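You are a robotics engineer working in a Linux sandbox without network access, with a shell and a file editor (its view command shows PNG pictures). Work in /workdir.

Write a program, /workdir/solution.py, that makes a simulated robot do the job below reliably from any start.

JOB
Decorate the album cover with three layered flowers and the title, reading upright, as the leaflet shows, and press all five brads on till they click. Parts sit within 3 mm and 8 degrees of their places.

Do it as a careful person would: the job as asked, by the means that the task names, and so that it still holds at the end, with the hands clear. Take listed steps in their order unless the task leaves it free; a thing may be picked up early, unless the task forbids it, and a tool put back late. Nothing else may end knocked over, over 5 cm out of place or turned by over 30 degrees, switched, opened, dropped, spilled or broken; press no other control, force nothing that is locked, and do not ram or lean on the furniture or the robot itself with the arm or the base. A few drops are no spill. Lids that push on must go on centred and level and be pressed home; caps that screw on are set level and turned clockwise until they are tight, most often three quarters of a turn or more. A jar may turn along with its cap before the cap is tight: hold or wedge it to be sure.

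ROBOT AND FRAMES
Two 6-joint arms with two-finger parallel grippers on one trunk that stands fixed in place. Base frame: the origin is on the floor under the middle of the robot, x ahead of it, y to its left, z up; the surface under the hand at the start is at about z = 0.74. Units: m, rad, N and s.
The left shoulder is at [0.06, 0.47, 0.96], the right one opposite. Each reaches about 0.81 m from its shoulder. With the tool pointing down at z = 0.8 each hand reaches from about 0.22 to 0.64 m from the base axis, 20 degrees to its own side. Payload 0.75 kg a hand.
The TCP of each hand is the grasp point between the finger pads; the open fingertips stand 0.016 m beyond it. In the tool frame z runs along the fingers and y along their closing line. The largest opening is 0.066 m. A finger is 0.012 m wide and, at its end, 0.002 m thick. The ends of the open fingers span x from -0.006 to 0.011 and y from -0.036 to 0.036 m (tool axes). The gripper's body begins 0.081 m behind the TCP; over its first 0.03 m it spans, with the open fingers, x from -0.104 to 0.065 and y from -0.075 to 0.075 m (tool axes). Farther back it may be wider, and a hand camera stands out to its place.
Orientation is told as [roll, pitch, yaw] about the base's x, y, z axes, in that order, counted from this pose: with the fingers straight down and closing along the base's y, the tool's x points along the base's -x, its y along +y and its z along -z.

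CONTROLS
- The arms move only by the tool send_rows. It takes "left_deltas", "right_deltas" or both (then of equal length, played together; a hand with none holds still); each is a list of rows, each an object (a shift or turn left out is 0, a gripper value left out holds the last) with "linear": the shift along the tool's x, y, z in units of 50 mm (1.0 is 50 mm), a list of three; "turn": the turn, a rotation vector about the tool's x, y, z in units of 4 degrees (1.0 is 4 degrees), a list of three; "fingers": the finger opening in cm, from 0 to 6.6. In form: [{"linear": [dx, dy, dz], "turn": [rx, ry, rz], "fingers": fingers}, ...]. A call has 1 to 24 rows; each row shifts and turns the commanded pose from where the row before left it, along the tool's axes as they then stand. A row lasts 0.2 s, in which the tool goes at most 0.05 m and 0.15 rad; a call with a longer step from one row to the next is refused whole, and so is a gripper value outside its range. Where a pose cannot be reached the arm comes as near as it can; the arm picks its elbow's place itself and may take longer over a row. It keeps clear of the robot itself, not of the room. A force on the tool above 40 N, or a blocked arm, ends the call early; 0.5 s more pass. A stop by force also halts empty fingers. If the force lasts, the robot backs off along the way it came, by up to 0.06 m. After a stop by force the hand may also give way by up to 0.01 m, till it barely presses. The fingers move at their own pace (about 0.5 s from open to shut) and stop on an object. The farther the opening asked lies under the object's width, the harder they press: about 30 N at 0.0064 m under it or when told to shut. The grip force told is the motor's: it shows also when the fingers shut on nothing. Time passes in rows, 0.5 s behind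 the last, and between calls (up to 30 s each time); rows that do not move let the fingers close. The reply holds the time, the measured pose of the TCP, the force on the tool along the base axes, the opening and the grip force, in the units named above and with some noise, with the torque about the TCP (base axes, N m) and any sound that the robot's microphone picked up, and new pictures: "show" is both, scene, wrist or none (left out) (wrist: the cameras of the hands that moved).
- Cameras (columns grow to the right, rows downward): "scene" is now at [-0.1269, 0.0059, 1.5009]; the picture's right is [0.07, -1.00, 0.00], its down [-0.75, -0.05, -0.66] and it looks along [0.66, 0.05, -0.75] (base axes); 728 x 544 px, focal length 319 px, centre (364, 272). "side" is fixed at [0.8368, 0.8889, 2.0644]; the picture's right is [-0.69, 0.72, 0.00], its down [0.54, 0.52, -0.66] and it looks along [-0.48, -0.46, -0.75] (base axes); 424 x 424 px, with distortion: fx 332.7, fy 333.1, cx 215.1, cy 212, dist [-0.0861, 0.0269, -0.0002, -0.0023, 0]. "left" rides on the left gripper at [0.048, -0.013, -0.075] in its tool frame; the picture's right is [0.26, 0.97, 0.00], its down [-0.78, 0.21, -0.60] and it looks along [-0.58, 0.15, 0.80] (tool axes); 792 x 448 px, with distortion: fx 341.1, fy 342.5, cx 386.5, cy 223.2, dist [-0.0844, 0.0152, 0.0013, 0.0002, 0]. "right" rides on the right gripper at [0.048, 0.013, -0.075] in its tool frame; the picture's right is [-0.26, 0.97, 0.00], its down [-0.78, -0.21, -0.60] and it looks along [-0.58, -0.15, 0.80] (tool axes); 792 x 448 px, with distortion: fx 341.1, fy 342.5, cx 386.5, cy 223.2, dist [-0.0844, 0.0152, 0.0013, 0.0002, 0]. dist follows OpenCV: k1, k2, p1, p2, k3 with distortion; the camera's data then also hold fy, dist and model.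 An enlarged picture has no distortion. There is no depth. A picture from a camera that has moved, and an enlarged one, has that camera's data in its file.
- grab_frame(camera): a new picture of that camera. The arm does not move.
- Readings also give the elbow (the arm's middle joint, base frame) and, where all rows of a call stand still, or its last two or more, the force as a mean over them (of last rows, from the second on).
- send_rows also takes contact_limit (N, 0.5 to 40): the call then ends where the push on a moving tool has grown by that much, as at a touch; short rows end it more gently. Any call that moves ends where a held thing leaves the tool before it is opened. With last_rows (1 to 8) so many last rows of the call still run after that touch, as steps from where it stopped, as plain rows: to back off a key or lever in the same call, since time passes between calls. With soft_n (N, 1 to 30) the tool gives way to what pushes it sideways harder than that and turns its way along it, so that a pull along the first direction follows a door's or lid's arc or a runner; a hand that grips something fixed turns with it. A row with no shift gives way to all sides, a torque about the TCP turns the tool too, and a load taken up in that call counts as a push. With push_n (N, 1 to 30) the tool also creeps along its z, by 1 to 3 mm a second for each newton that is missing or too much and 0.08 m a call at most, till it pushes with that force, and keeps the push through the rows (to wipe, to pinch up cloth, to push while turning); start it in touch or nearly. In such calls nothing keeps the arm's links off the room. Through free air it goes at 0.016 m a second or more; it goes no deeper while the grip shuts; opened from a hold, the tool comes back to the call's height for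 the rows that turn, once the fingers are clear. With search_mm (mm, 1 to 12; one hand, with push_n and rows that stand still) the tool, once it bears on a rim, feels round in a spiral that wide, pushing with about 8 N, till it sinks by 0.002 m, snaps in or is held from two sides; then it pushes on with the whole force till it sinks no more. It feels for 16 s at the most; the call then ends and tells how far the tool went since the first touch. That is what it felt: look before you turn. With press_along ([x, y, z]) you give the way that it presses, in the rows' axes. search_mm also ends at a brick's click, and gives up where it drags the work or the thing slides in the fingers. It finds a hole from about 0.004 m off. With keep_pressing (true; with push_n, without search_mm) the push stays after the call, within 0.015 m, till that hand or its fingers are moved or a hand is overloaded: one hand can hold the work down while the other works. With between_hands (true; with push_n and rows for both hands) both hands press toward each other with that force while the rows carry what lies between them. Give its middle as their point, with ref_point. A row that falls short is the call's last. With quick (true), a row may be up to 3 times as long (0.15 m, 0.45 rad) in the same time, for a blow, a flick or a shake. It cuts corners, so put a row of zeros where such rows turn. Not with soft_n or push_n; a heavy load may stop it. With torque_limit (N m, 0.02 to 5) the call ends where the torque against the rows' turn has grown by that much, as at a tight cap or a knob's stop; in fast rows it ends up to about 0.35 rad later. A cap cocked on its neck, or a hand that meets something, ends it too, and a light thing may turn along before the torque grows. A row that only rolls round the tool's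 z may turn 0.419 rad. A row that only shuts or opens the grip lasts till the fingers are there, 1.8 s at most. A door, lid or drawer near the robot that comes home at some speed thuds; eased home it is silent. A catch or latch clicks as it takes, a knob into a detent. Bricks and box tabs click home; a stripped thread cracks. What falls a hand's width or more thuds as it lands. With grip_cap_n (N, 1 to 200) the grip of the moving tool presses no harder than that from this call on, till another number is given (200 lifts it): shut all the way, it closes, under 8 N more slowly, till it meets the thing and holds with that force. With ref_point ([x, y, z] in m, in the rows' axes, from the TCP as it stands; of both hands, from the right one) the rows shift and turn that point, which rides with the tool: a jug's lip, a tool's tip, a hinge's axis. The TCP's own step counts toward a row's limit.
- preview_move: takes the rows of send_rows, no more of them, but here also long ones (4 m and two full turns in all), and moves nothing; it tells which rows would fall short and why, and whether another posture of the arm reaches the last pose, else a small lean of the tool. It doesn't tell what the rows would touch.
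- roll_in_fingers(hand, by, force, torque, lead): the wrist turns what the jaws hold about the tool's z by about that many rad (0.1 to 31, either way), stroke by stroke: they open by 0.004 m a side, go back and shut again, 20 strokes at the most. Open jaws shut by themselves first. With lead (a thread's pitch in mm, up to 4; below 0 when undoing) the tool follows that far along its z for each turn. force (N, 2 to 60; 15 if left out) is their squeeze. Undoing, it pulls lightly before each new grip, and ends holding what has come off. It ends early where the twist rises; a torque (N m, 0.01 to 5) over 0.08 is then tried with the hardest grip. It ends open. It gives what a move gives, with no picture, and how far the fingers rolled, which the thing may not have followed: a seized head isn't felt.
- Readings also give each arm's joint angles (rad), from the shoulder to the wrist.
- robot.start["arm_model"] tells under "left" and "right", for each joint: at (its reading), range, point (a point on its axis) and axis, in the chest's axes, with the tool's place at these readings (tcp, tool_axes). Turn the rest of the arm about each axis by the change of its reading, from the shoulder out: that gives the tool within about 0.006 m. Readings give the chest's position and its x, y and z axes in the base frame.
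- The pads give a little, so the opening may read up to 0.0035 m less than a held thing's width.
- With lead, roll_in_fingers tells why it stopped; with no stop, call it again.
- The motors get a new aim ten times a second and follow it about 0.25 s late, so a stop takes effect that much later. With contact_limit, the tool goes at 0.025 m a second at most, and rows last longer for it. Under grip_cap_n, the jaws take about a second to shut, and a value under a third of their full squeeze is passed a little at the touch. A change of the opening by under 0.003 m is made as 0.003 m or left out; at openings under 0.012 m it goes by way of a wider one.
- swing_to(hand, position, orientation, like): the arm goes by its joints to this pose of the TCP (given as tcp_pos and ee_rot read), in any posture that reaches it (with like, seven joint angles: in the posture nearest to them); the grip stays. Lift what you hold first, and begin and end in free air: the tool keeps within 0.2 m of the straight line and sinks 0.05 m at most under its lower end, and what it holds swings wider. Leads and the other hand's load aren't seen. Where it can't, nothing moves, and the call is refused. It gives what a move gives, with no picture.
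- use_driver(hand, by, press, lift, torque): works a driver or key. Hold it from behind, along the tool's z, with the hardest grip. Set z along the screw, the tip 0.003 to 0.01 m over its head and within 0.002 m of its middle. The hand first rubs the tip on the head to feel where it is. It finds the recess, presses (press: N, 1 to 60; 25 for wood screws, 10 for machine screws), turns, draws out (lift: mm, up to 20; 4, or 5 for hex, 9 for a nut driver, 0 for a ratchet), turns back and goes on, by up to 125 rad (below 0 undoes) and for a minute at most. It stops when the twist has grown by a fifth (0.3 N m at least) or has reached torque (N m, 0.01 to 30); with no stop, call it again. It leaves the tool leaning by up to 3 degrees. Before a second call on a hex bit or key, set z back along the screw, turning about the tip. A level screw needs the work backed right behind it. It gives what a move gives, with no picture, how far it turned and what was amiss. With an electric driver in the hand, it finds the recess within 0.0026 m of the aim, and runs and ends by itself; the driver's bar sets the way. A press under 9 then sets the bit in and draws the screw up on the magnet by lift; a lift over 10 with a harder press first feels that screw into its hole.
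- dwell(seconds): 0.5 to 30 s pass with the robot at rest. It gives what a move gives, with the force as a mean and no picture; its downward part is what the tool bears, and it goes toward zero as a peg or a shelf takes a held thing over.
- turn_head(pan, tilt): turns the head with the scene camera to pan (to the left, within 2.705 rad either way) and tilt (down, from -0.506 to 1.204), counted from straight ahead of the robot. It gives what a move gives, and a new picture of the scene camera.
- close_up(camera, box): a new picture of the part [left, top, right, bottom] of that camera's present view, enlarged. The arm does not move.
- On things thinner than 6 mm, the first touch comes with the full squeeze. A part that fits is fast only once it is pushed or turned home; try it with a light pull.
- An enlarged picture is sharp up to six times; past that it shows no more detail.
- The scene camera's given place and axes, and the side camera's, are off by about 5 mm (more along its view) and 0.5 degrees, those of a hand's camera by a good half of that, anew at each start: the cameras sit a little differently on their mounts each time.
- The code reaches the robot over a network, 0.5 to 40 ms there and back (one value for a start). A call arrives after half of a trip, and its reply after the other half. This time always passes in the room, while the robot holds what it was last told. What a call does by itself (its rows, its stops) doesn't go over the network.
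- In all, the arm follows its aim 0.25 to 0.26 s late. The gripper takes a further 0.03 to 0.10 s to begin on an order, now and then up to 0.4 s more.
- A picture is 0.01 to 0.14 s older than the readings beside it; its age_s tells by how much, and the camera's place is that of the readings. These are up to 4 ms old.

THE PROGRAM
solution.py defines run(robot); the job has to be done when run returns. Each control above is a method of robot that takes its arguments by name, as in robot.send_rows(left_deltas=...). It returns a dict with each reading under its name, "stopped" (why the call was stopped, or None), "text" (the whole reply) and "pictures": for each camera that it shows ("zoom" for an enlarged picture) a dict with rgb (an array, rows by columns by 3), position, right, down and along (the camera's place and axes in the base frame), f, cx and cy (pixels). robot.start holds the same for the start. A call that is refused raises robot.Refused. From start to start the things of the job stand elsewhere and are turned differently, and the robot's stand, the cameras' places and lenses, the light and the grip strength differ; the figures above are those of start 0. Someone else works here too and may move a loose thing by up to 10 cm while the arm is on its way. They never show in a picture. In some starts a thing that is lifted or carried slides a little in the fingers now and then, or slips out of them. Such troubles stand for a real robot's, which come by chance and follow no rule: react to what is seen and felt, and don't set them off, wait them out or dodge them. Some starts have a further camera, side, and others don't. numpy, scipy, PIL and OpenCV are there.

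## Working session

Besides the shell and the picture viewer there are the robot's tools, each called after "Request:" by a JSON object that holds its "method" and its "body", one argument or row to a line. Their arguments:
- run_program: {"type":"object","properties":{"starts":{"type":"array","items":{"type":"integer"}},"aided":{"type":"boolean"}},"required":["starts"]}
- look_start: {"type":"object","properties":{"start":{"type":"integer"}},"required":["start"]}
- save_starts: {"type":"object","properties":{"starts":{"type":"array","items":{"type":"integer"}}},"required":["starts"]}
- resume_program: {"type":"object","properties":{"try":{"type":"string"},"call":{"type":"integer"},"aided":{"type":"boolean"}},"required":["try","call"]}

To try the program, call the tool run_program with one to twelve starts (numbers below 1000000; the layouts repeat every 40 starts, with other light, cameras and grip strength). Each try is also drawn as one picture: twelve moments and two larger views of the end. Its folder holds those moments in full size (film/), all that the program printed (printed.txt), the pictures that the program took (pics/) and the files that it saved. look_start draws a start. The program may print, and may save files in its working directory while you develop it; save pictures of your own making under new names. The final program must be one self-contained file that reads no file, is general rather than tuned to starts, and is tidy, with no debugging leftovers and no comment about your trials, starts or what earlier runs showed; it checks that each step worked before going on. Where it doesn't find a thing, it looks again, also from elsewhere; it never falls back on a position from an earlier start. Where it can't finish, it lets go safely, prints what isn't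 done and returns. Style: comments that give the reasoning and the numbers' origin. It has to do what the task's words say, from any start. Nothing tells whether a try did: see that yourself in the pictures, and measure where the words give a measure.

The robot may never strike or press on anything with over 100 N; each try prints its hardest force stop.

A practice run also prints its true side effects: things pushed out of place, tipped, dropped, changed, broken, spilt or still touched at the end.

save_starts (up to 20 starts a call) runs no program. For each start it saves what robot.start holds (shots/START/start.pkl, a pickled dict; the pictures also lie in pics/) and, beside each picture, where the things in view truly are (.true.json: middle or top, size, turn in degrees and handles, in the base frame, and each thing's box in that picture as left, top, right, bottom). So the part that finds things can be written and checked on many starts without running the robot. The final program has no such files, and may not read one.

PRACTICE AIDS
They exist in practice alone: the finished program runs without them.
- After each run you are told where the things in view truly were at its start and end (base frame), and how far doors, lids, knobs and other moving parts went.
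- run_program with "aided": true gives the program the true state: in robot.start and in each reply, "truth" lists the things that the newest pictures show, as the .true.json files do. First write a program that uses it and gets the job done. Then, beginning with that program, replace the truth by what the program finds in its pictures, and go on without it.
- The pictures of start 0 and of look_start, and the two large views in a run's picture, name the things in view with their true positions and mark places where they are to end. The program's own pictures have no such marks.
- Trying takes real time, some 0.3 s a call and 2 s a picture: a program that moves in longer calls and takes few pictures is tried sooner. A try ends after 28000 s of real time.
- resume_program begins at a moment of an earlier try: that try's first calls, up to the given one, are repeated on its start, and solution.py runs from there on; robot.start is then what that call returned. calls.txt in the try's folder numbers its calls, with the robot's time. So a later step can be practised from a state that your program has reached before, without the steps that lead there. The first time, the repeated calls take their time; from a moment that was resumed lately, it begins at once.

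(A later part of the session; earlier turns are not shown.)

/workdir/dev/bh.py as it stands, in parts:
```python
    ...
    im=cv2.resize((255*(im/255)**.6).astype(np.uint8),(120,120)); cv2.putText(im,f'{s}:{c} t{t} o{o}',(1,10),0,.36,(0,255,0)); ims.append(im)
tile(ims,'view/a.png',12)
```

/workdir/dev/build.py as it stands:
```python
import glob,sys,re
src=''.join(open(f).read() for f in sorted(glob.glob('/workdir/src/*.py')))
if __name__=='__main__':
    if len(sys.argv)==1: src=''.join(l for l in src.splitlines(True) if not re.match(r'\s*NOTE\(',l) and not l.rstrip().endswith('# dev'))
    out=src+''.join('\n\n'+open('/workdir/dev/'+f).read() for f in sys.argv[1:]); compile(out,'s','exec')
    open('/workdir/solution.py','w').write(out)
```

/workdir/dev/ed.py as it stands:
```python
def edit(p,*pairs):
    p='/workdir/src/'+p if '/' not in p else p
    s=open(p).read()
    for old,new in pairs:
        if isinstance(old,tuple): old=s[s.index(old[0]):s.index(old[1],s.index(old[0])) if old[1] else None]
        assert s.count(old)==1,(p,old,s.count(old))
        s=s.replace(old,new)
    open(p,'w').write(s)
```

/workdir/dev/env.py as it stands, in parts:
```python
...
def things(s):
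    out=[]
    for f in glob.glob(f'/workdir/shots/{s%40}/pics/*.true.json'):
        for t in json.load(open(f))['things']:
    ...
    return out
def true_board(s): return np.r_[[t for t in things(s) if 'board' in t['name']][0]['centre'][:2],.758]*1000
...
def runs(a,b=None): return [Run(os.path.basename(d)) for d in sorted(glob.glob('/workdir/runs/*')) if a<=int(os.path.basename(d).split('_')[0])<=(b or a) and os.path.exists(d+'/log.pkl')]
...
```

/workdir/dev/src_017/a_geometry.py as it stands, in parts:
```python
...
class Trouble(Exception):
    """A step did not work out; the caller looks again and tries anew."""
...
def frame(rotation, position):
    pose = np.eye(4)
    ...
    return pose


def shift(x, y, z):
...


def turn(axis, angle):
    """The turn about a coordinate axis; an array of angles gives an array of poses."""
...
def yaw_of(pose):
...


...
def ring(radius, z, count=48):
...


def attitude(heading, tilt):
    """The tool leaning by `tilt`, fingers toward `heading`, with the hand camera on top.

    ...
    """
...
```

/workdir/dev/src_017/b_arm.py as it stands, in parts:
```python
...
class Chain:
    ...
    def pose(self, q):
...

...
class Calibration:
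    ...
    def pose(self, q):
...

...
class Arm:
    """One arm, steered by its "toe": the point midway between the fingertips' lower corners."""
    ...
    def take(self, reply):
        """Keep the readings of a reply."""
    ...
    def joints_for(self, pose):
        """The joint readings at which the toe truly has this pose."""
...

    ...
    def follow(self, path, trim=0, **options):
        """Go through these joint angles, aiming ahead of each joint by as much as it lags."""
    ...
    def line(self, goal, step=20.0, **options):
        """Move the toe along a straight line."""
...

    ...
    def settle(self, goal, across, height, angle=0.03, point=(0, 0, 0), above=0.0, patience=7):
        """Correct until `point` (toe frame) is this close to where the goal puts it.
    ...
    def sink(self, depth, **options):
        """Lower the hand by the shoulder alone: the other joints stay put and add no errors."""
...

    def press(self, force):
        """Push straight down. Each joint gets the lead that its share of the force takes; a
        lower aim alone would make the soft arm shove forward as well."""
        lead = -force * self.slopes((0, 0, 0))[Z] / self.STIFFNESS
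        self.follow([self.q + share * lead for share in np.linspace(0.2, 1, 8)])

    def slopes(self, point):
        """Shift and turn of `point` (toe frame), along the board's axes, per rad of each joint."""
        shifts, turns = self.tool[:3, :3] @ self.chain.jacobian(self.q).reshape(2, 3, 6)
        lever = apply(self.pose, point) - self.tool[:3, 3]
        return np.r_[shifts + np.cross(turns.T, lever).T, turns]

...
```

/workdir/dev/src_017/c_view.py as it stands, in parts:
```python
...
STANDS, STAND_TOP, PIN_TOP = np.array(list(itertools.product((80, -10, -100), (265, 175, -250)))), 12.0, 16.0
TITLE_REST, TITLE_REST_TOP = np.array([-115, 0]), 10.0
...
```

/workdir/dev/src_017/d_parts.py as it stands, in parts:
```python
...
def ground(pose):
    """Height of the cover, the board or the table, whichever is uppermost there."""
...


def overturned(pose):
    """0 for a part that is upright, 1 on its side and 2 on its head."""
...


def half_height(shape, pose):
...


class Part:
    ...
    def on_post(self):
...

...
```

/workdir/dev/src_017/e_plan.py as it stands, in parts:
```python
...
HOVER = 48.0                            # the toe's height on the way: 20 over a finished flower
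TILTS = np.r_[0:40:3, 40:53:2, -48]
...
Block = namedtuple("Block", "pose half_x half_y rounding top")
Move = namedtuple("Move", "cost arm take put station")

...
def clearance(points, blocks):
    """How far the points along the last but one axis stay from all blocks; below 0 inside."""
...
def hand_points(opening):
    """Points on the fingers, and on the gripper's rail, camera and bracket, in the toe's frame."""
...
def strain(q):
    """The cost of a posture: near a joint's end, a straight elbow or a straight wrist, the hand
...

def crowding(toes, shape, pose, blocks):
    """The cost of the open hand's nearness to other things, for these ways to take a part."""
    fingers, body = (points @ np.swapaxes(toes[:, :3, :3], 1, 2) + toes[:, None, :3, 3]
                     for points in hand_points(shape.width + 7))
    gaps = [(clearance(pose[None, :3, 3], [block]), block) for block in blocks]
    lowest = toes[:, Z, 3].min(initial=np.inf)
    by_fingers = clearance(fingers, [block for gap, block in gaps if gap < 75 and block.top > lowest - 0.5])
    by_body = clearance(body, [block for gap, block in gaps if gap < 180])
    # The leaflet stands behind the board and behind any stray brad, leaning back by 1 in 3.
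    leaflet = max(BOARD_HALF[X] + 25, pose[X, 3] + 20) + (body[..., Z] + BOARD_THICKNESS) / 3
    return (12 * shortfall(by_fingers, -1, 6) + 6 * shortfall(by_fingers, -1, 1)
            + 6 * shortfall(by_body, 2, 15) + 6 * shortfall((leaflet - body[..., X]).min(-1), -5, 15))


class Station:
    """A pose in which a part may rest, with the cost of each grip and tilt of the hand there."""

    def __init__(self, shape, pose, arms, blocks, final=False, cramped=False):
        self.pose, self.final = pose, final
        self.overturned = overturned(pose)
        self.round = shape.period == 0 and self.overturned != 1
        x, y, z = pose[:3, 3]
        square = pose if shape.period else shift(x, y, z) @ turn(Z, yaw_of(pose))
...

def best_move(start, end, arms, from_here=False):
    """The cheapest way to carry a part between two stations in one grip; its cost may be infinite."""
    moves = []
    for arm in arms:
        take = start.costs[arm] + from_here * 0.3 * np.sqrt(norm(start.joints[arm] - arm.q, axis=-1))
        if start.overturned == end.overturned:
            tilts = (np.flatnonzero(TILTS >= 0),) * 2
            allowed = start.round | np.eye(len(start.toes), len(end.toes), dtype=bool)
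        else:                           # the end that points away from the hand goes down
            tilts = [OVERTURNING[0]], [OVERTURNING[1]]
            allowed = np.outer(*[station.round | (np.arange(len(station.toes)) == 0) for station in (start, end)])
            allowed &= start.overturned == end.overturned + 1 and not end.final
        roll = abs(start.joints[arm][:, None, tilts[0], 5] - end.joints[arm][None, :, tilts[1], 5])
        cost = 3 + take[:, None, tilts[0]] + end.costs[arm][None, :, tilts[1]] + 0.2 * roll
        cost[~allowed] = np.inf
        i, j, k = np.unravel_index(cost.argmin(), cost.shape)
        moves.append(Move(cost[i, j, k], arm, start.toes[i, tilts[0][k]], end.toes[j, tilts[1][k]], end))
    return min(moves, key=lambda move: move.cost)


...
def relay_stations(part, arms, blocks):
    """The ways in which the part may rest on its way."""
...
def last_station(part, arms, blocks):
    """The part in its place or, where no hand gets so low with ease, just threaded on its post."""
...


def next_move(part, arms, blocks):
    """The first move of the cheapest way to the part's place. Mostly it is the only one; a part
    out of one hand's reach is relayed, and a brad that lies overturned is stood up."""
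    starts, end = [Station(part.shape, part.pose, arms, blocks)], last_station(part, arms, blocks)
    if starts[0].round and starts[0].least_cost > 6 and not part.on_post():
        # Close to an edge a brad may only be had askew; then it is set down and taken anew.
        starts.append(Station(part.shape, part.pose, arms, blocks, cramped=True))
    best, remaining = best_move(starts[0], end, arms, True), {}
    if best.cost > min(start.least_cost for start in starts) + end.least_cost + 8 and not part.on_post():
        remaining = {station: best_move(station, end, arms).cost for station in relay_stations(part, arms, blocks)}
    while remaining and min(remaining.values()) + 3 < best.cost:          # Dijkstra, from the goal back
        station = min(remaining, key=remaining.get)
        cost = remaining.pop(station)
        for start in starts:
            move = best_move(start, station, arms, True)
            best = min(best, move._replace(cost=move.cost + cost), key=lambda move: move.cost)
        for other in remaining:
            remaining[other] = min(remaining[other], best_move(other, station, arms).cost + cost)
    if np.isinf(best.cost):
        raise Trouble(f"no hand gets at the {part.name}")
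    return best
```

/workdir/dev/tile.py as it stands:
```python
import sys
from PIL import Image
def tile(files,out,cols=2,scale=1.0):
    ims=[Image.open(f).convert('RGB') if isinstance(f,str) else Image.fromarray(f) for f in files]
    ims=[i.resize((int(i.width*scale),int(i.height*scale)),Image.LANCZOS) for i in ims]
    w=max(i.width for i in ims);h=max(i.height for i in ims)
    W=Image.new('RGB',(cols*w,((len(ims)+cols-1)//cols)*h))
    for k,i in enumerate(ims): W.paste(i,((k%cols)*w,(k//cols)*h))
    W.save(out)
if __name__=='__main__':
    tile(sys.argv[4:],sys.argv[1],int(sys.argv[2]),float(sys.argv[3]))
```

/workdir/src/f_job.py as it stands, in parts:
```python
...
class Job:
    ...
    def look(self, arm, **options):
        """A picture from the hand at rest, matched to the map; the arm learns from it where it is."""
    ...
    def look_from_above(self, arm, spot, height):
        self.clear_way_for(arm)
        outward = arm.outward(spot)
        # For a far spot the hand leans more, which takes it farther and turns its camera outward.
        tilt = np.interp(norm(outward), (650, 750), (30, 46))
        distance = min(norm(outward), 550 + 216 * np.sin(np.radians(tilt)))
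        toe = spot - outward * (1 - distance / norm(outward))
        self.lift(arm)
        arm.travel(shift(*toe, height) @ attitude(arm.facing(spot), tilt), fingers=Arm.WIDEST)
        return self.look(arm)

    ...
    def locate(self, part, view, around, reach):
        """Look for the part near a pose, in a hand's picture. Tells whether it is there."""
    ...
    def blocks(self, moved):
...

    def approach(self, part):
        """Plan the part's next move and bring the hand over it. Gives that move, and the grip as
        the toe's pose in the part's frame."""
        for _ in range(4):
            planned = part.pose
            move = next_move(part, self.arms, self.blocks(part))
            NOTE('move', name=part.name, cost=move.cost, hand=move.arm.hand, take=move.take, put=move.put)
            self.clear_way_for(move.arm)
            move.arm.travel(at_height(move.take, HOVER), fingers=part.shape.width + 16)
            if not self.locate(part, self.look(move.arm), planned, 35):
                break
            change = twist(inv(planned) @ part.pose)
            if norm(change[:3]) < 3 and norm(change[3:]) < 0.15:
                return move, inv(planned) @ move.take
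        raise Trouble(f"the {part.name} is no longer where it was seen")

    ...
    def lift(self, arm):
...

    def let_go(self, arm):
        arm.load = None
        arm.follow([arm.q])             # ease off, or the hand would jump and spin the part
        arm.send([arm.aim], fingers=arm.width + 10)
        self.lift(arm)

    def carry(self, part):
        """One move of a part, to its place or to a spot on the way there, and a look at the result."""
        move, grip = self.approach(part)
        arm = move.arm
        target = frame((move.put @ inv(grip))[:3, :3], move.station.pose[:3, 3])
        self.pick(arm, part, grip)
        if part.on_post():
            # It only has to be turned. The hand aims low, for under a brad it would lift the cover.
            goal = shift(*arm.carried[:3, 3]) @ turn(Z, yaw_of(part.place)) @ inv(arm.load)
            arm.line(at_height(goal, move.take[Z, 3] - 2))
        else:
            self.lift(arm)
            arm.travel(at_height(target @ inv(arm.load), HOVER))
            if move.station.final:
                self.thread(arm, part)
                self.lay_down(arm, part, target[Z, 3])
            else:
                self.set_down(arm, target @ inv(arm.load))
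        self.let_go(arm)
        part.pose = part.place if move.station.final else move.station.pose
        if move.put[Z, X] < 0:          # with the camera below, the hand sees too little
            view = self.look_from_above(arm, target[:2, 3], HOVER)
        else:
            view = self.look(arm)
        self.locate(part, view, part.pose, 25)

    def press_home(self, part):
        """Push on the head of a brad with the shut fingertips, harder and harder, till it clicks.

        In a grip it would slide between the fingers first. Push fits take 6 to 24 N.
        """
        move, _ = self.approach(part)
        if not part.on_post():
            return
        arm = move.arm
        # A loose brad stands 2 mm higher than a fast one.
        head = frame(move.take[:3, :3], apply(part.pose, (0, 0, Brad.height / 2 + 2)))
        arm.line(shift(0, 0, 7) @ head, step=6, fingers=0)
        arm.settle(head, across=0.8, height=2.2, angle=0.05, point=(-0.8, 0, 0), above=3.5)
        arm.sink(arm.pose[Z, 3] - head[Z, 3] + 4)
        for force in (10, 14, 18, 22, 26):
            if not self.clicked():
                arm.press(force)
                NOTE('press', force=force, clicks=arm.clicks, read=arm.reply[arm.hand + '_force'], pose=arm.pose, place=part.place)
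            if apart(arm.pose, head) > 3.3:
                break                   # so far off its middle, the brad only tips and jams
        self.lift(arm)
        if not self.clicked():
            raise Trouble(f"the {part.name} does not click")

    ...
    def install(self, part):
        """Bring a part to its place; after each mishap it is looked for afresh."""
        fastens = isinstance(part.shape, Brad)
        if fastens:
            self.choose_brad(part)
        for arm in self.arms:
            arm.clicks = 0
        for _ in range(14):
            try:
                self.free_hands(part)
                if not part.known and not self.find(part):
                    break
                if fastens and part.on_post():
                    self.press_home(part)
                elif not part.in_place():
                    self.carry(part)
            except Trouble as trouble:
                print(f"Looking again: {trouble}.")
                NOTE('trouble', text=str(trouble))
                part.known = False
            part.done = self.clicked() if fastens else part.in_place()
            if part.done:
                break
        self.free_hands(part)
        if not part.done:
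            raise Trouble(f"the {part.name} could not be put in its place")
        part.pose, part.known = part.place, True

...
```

```bash
cd /workdir; python - <<'E'
import sys; sys.path.insert(0,'dev')
from ed import edit
edit('b_arm.py',
(('    def press(self, force):','    def slopes'),
'''    def lead(self, force):
        """How far each joint has to aim ahead for a push straight down; a lower aim alone would
        make the soft arm shove forward as well."""
        return -force * self.slopes((0, 0, 0))[Z] / self.STIFFNESS

    def press(self, force):
        self.follow([self.q + share * self.lead(force) for share in np.linspace(0.2, 1, 8)])

'''))
edit('e_plan.py',
('''def crowding(toes, shape, pose, blocks):
    """The cost of the open hand's nearness to other things, for these ways to take a part."""
''','''def crowding(toes, opening, pose, blocks):
    """The cost of the hand's nearness to other things, for these ways to get at a part."""
'''),
("hand_points(shape.width + 7))","hand_points(opening))"),
(('class Station:','def best_move'),
'''def efforts(toes, opening, pose, arms, blocks):
    """For each arm, the cost of coming down to these toe poses, which run through all TILTS."""
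    hovering = shift(0, 0, HOVER - pose[Z, 3]) @ toes
    costs = np.array([np.maximum(strain(arm.joints_for(toes)), strain(arm.joints_for(hovering))) for arm in arms])
    reached = np.isfinite(costs).any(0)
    costs[:, reached] += crowding(toes[reached], opening, pose, blocks)
    return costs + ((abs(TILTS) - 28) / 20) ** 2


class Station:
    """A pose in which a part may rest, with the cost of each grip and tilt of the hand there."""

    def __init__(self, shape, pose, arms, blocks, final=False):
        self.pose, self.final = pose, final
        self.overturned = overturned(pose)
        self.round = shape.period == 0 and self.overturned != 1
        x, y, z = pose[:3, 3]
        square = pose if shape.period else shift(x, y, z) @ turn(Z, yaw_of(pose))
        headings = np.arange(0, 360, 90) if self.overturned == 1 else shape.grips
        # Only where it lies on a stand or on the rests can the fingers reach below a part.
        raised = z - ground(pose) > TITLE_REST_TOP and norm((x, y) - np.r_[STANDS, [TITLE_REST]], axis=1).min() < 15
        depth = shape.grip_depth if raised else min(shape.grip_depth, half_height(shape, pose) - 1.2)
        leans = attitude(0, TILTS)      # the part's middle is to lie 3 mm inside the fingers' low edge
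        leans[:, X, 3] = (depth * np.sin(np.radians(TILTS)) - 3) / np.cos(np.radians(TILTS))
        self.toes = square @ shift(0, 0, -depth) @ turn(Z, np.radians(headings[:, None])) @ leans
        self.joints = {arm: arm.joints_for(self.toes) for arm in arms}
        costs = efforts(self.toes, shape.width + 7, pose, arms, blocks) + shape.grip_costs
        self.costs = dict(zip(arms, costs))
        self.least_cost = costs.min()


'''),
(('def next_move',None),
'''def best_touch(part, arms, blocks, offset=(0, 0, 0)):
    """The easiest way to rest the shut fingertips on top of a part, so far off its middle."""
    top = part.pose[:3, 3] + offset + (0, 0, half_height(part.shape, part.pose))
    toes = shift(*top) @ attitude(np.arange(0, 360, 5)[:, None], TILTS)
    costs = efforts(toes, 0, part.pose, arms, blocks) + np.where(TILTS < 0, np.inf, 0)
    costs += [0.3 * np.sqrt(norm(arm.joints_for(toes) - arm.q, axis=-1)) for arm in arms]
    best = np.unravel_index(costs.argmin(), costs.shape)
    return Move(costs[best], arms[best[0]], toes[best[1:]], toes[best[1:]], None)


def best_slide(part, arms, blocks):
    """The first stroke that slides a part, under the fingertips, to where it is easier to take.

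    The fingertips creep ahead on a brad and would tip it, so they start behind its middle and
    a stroke is short.
    """
    slides = []
    walls = [block for block in blocks if block.top > ground(part.pose) + 1]
    for way in ring(1, 0, 12):
        path = [shift(*distance * way) @ part.pose for distance in range(0, 101, 5)]
        room = clearance(np.array(path)[:, None, :3, 3], walls)
        level = np.array([ground(pose) == ground(part.pose) for pose in path])
        free = np.cumprod(level & (room > min(room[0], part.shape.radius) - 0.1))
        touch = best_touch(part, arms, blocks, -1.5 * way)
        cost = min((Station(part.shape, path[5 * strokes], arms, blocks).least_cost + 1.5 * strokes
                    for strokes in (1, 2, 4) if free[5 * strokes]), default=np.inf)
        slides.append(touch._replace(cost=cost + touch.cost / 4, put=shift(*25 * way) @ touch.take))
    return min(slides, key=lambda move: move.cost)


def next_move(part, arms, blocks):
    """The first move of the cheapest way to the part's place. Mostly it is the only one; a part
    out of one hand's reach is relayed, a brad that lies overturned is stood up, and what lies
    too close to an edge is slid clear."""
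    start, end = Station(part.shape, part.pose, arms, blocks), last_station(part, arms, blocks)
    lies_flat = part.pose[Z, 3] - half_height(part.shape, part.pose) < ground(part.pose) + 1
    if start.least_cost > 10 and lies_flat and not part.on_post():
        slide = best_slide(part, arms, blocks)
        if slide.cost < start.least_cost:
            return slide
    best, remaining = best_move(start, end, arms, True), {}
    if best.cost > start.least_cost + end.least_cost + 8 and not part.on_post():
        remaining = {station: best_move(station, end, arms).cost for station in relay_stations(part, arms, blocks)}
    while remaining and min(remaining.values()) + 3 < best.cost:          # Dijkstra, from the goal back
        station = min(remaining, key=remaining.get)
        cost = remaining.pop(station)
        move = best_move(start, station, arms, True)
        best = min(best, move._replace(cost=move.cost + cost), key=lambda move: move.cost)
        for other in remaining:
            remaining[other] = min(remaining[other], best_move(other, station, arms).cost + cost)
    return best
'''),
('Move = namedtuple("Move", "cost arm take put station")','Move = namedtuple("Move", "cost arm take put station")         # without a station, nothing is gripped'),
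)
edit('f_job.py',
('''    def approach(self, part):
        """Plan the part's next move and bring the hand over it. Gives that move, and the grip as
        the toe's pose in the part's frame."""
''','''    def approach(self, part, plan):
        """Plan a move and bring the hand over the part. Gives that move, and the grip as the toe's
        pose in the part's frame."""
'''),
('''            move = next_move(part, self.arms, self.blocks(part))
''','''            move = plan(part, self.arms, self.blocks(part))
            if np.isinf(move.cost):
                raise Trouble(f"no hand gets at the {part.name}")
'''),
(('    def carry(self, part):','        target = frame('),
'''    def touch(self, arm, toe):
        """Rest the shut fingertips on something."""
        arm.line(shift(0, 0, 7) @ toe, step=6, fingers=0)
        arm.settle(toe, across=0.8, height=2.2, angle=0.05, above=3.5)
        arm.sink(arm.pose[Z, 3] - toe[Z, 3] + 4)

    def slide(self, part, move, grip):
        """One stroke with a part under the fingertips, and a look at the result."""
        arm, stroke = move.arm, move.put @ inv(move.take)
        self.touch(arm, part.pose @ grip)
        arm.line(stroke @ part.pose @ grip, step=3, trim=arm.lead(5))
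        self.let_go(arm, part.shape.width + 16)
        self.locate(part, self.look(arm), stroke @ part.pose, 35)

    def carry(self, part, move, grip):
        """Bring a part to its place or to a spot on the way there, and look at the result."""
        arm = move.arm
'''),
('''    def let_go(self, arm):
''','''    def let_go(self, arm):
'''),
('''        self.let_go(arm, part.shape.width + 16)
        self.locate(part, self.look(arm), stroke @ part.pose, 35)
''','''        self.lift(arm)
        self.locate(part, self.look(arm, fingers=Arm.WIDEST), stroke @ part.pose, 35)
'''),
(('        move, _ = self.approach(part)\n','        for force in'),
'''        move, grip = self.approach(part, best_touch)
        if not part.on_post():
            return
        # A loose brad stands 2 mm higher than a fast one, and the push draws the toe back by 1 mm.
        arm, head = move.arm, shift(0, 0, 2) @ part.pose @ grip
        self.touch(arm, head @ shift(1, 0, 0))
'''),
('''                    self.carry(part)
''','''                    move, grip = self.approach(part, next_move)
                    (self.carry if move.station else self.slide)(part, move, grip)
'''),
)
E
cat dev/t10.py
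```

```text
from env import *
import sys
def NOTE(*a,**k): pass
def fake(s):
    st=pickle.load(open(f'/workdir/shots/{s}/start.pkl','rb')); J=Job(type('F',(),{'start':st})); J.board=shift(*true_board(s))
    for a in J.arms: a.board=J.board; a.q=Arm.PARKED
    def fp(v,near,tip): p=shift(*near,3); J.posts.append(Block(p,0,0,2.5,tip)); return p
    J.find_post=fp; J.list_parts(None)
    P={f'{n} {c} rosette':(x,y,14.5) for n,y,cs in(('large',265,'white red yellow'),('medium',175,'pink orange brown'),('small',-250,'white teal yellow')) for x,c in zip((80,-10,-100),cs.split())}; P['title']=(-115,0,12)
    br=[t for t in things(s) if 'brad' in t['name']]
    for p in J.parts:
        if p.name in P: p.pose=shift(*P[p.name])
        elif br: t=br.pop(); p.pose=shift(*(np.array(t['centre'])*1000-true_board(s)))@turn(Y,-np.radians(round(t.get('tilt',0)/90)*90))
        p.known=p.pose is not None
    return J
def ht(T):
    return round(np.degrees(np.arctan2(T[0,1],-T[1,1]))),round(np.degrees(np.arcsin(T[2,0]))),round(np.degrees(np.arcsin(T[2,1])))
if __name__=='__main__':
  for s in map(int,sys.argv[1:]):
    J=fake(s); print('start',s,J.board[:2,3])
    for p in J.parts:
        if p.pose is None: continue
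        line=f'  {p.name:22s}{p.pose[:3,3]}'
        worst=0
        for k in range(6):
            t=time.time()
            try: m=next_move(p,J.arms,J.blocks(p))
            except Trouble as e: line+=' '+str(e); worst=99; break
            line+=f' | {m.cost:.1f} {m.arm.hand[0]} {ht(m.take)}>{ht(m.put)} {time.time()-t:.1f}s'; p.pose=m.station.pose; m.arm.q=m.arm.joints_for(m.put)
            worst=max(worst,m.cost)
            if m.station.final: line+=f' z{p.pose[2,3]}'; break
            line+=str(p.pose[:2,3])
        p.done=True; p.pose=p.place
        if worst>12: print(line)
```

```bash
cd /workdir; python - <<'E'
import sys; sys.path.insert(0,'dev')
from ed import edit
edit('/workdir/dev/t10.py',("p.pose=m.station.pose; m.arm.q","p.pose=m.station.pose if m.station else m.put@inv(m.take)@p.pose; m.arm.q"),("            if m.station.final:","            if np.isinf(m.cost): break\n            if not m.station: line+=' SLIDE'; worst=99\n            elif m.station.final:"),("range(6)","range(9)"),
("    for p in J.parts:\n        if p.name in P","    if s==28: br.insert(0,{'centre':[.638,-.2,.745]})\n    for p in J.parts:\n        if p.name in P"),
("        if p.pose is None: continue\n","        if p.pose is None: continue\n        if '-b' in sys.argv and 'brad' not in p.name: p.done=True; p.pose=p.place; continue\n"),("map(int,sys.argv[1:])","[int(a) for a in sys.argv[1:] if a[0]!='-']"))
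E
cd dev; (python t10.py -b 0 10 11 21 25 > /tmp/a.txt & python t10.py -b 28 33 35 38 > /tmp/b.txt; wait); cat /tmp/a.txt /tmp/b.txt | sed 's/, 0)/)/g' | cut -c1-420
```

```text
start 0 [465.  30.]
  brad 4                [ 184. -215.  -13.] | 24.5 r (0, 24)>(20, 24) 1.8s[-120.  -70.] | 13.9 r (-30, 40)>(-60, -48) 1.8s[-110. -160.] | 8.8 r (-60, 40)>(-50, -48) 1.7s[-120.  -70.] | 3.4 l (-40, 24)>(-30, 24) 0.2s z12.0
start 10 [415. -70.]
  brad 3                [178. -56. -13.] | 3.0 r (0, 24)>(0, 24) 1.5s SLIDE[190.5  -77.65] | 3.9 r (0, 27)>(20, 27) 0.1s z23.0
start 11 [415.  30.]
  brad 1                [ 200. -147.  -11.] | 14.6 r (0, 33)>(-30, 33) 2.4s[ -60. -160.] | 8.6 r (-30, 40)>(-90, -48) 2.2s[ 40. -30.] | 3.5 l (-30, 27)>(-20, 27) 0.1s z23.0
start 21 [465. -20.]
  brad 1                [ 182. -275.  -13.] | 19.7 r (0, 15)>(-20, 15) 2.8s[  20. -300.] | 14.3 r (130, 40)>(120, -48) 2.1s[  20. -300.] | 9.2 r (120, 40)>(-170, -48) 1.7s[-120.   70.] | 4.1 l (30, 33)>(-30, 33) 0.1s z23.0
  brad 4                [180. -72. -13.] | 11.4 r (45, 33)>(45, 33) 0.8s SLIDE[192.5  -93.65] | 8.4 r (40, 36)>(40, 36) 1.0s SLIDE[ 192.5  -118.65] | 10.7 r (10, 30)>(20, 30) 0.2s z12.0
start 25 [415. -20.]
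  brad 4                [ 182. -176.  -13.] | 20.0 r (0, 15)>(0, 15) 1.7s[ -20. -150.] | 14.6 r (-30, 40)>(-30, -48) 1.4s[ -20. -150.] | 9.0 r (-30, 40)>(-40, -48) 1.3s[ -20. -150.] | 3.7 r (-50, 27)>(-20, 27) 0.2s z12.0
start 28 [465.  30.]
  brad 5                [ 173. -230.  -13.] | 4.4 r (0, 21)>(0, 21) 1.2s SLIDE[ 194.65 -242.5 ] | 4.3 r (10, 27)>(20, 27) 0.1s z12.0
start 33 [415. -20.]
  brad 2                [ 173. -129.  -13.] | 3.2 r (0, 18)>(0, 18) 1.3s SLIDE[ 194.65 -141.5 ] | 3.4 r (10, 27)>(20, 27) 0.1s z23.0
start 35 [465. -20.]
  brad 4                [ 181. -101.  -13.] | 8.1 r (20, 33)>(20, 33) 1.1s SLIDE[ 193.5  -122.65] | 8.7 r (10, 30)>(20, 30) 0.2s z12.0
start 38 [465. -20.]
  brad 3                [182. -72. -13.] | 11.6 r (20, 33)>(20, 33) 1.1s SLIDE[194.5  -93.65] | 7.4 r (20, 36)>(20, 36) 1.0s SLIDE[ 194.5  -118.65] | 9.0 r (10, 30)>(40, 30) 0.1s z23.0
```

```bash
cd /workdir; python - <<'E'
import sys; sys.path.insert(0,'dev')
from env import *
out=[]
for s in range(40):
    b=true_board(s); e=[((np.array(t['centre'])*1000-b).round().astype(int).tolist()[:2],t['yaw']+90) for t in things(s) if 'leaflet' in t['name']]
    out.append(f'{s}:{e[0] if e else None}')
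print(*out); print([t for t in things(0) if 'leaflet' in t['name']]); print({t['name'] for s in range(40) for t in things(s)})
E
```

```text
0:None 1:None 2:None 3:None 4:None 5:None 6:None 7:None 8:None 9:None 10:None 11:None 12:None 13:None 14:None 15:([325, -82], 11.0) 16:None 17:None 18:None 19:None 20:None 21:None 22:None 23:None 24:None 25:None 26:None 27:None 28:None 29:None 30:None 31:None 32:([339, -88], 3.0) 33:None 34:None 35:None 36:None 37:None 38:None 39:None
[]
{'small paper rosette', 'fern album cover', 'title plate', 'copper brad', 'large paper rosette', 'flower cover leaflet', 'cover project board', 'medium paper rosette'}
```

```bash
cd /workdir; python - <<'E'
import sys; sys.path.insert(0,'dev')
from env import *
seen={}; names={}
for r in runs(3,19):
    for d in r['call']:
        for t in d['reply'].get('truth') or []:
            names[t['name']]=1
            if 'leaflet' in t['name']: seen[r.start%40]=((np.array(t['centre'])*1000-true_board(r.start)).round().astype(int).tolist()[:2],t['yaw']+90); ex=t
print(sorted(seen.items())); print(ex); print(list(names))
ims=[]
for s in (0,3,10,21,22,28,38,30):
    im=np.array(Image.open(f'shots/{s}/pics/000_scene.png').convert('RGB'))[60:330,180:540]; im=cv2.resize(im,None,fx=1.1,fy=1.1); cv2.putText(im,str(s),(3,14),0,.5,(255,0,0)); ims.append(im)
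tile(ims,'view/a.png',4)
E
```

```text
[(0, ([310, 30], 6.0)), (3, ([325, -12], 1.0)), (4, ([328, -116], 10.0)), (5, ([306, -63], -1.0)), (6, ([329, 98], 3.0)), (7, ([342, -26], -15.0)), (9, ([288, 79], 1.0)), (11, ([352, 38], -17.0)), (14, ([302, 78], -5.0)), (15, ([325, -82], 11.0)), (16, ([302, -51], 2.0)), (19, ([297, -60], 1.0)), (21, ([341, 52], 6.0)), (22, ([351, -21], -7.0)), (23, ([329, 85], -6.0)), (24, ([324, 114], 7.0)), (25, ([346, -21], -7.0)), (28, ([320, 27], -11.0)), (30, ([325, 115], 5.0)), (31, ([306, 31], -7.0)), (33, ([324, -35], 8.0)), (35, ([318, -4], 3.0)), (38, ([352, 5], 10.0))]
{'name': 'flower cover leaflet', 'centre': [0.739, -0.055, 0.873], 'size': [0.42, 0.193, 0.265], 'yaw': -82.0, 'tilt': 0, 'foot_top_z': [0.74, 1.005]}
['large paper rosette', 'medium paper rosette', 'small paper rosette', 'title plate', 'copper brad', 'cover project board', 'fern album cover', 'flower cover leaflet', 'cloth']
```

View /workdir/view/a.png

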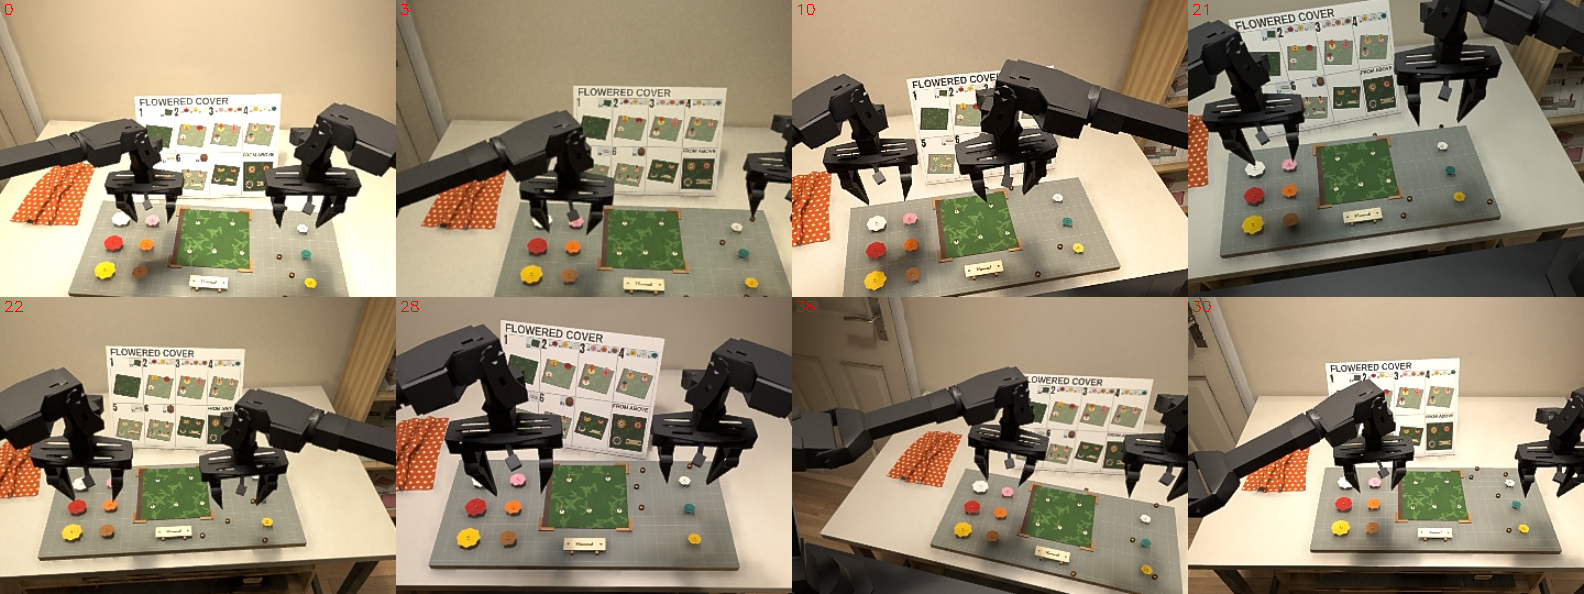

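```bash
cd /workdir; python dev/build.py rec.py; python -m pyflakes solution.py 2>/dev/null | head
```

```text
(no output)
```

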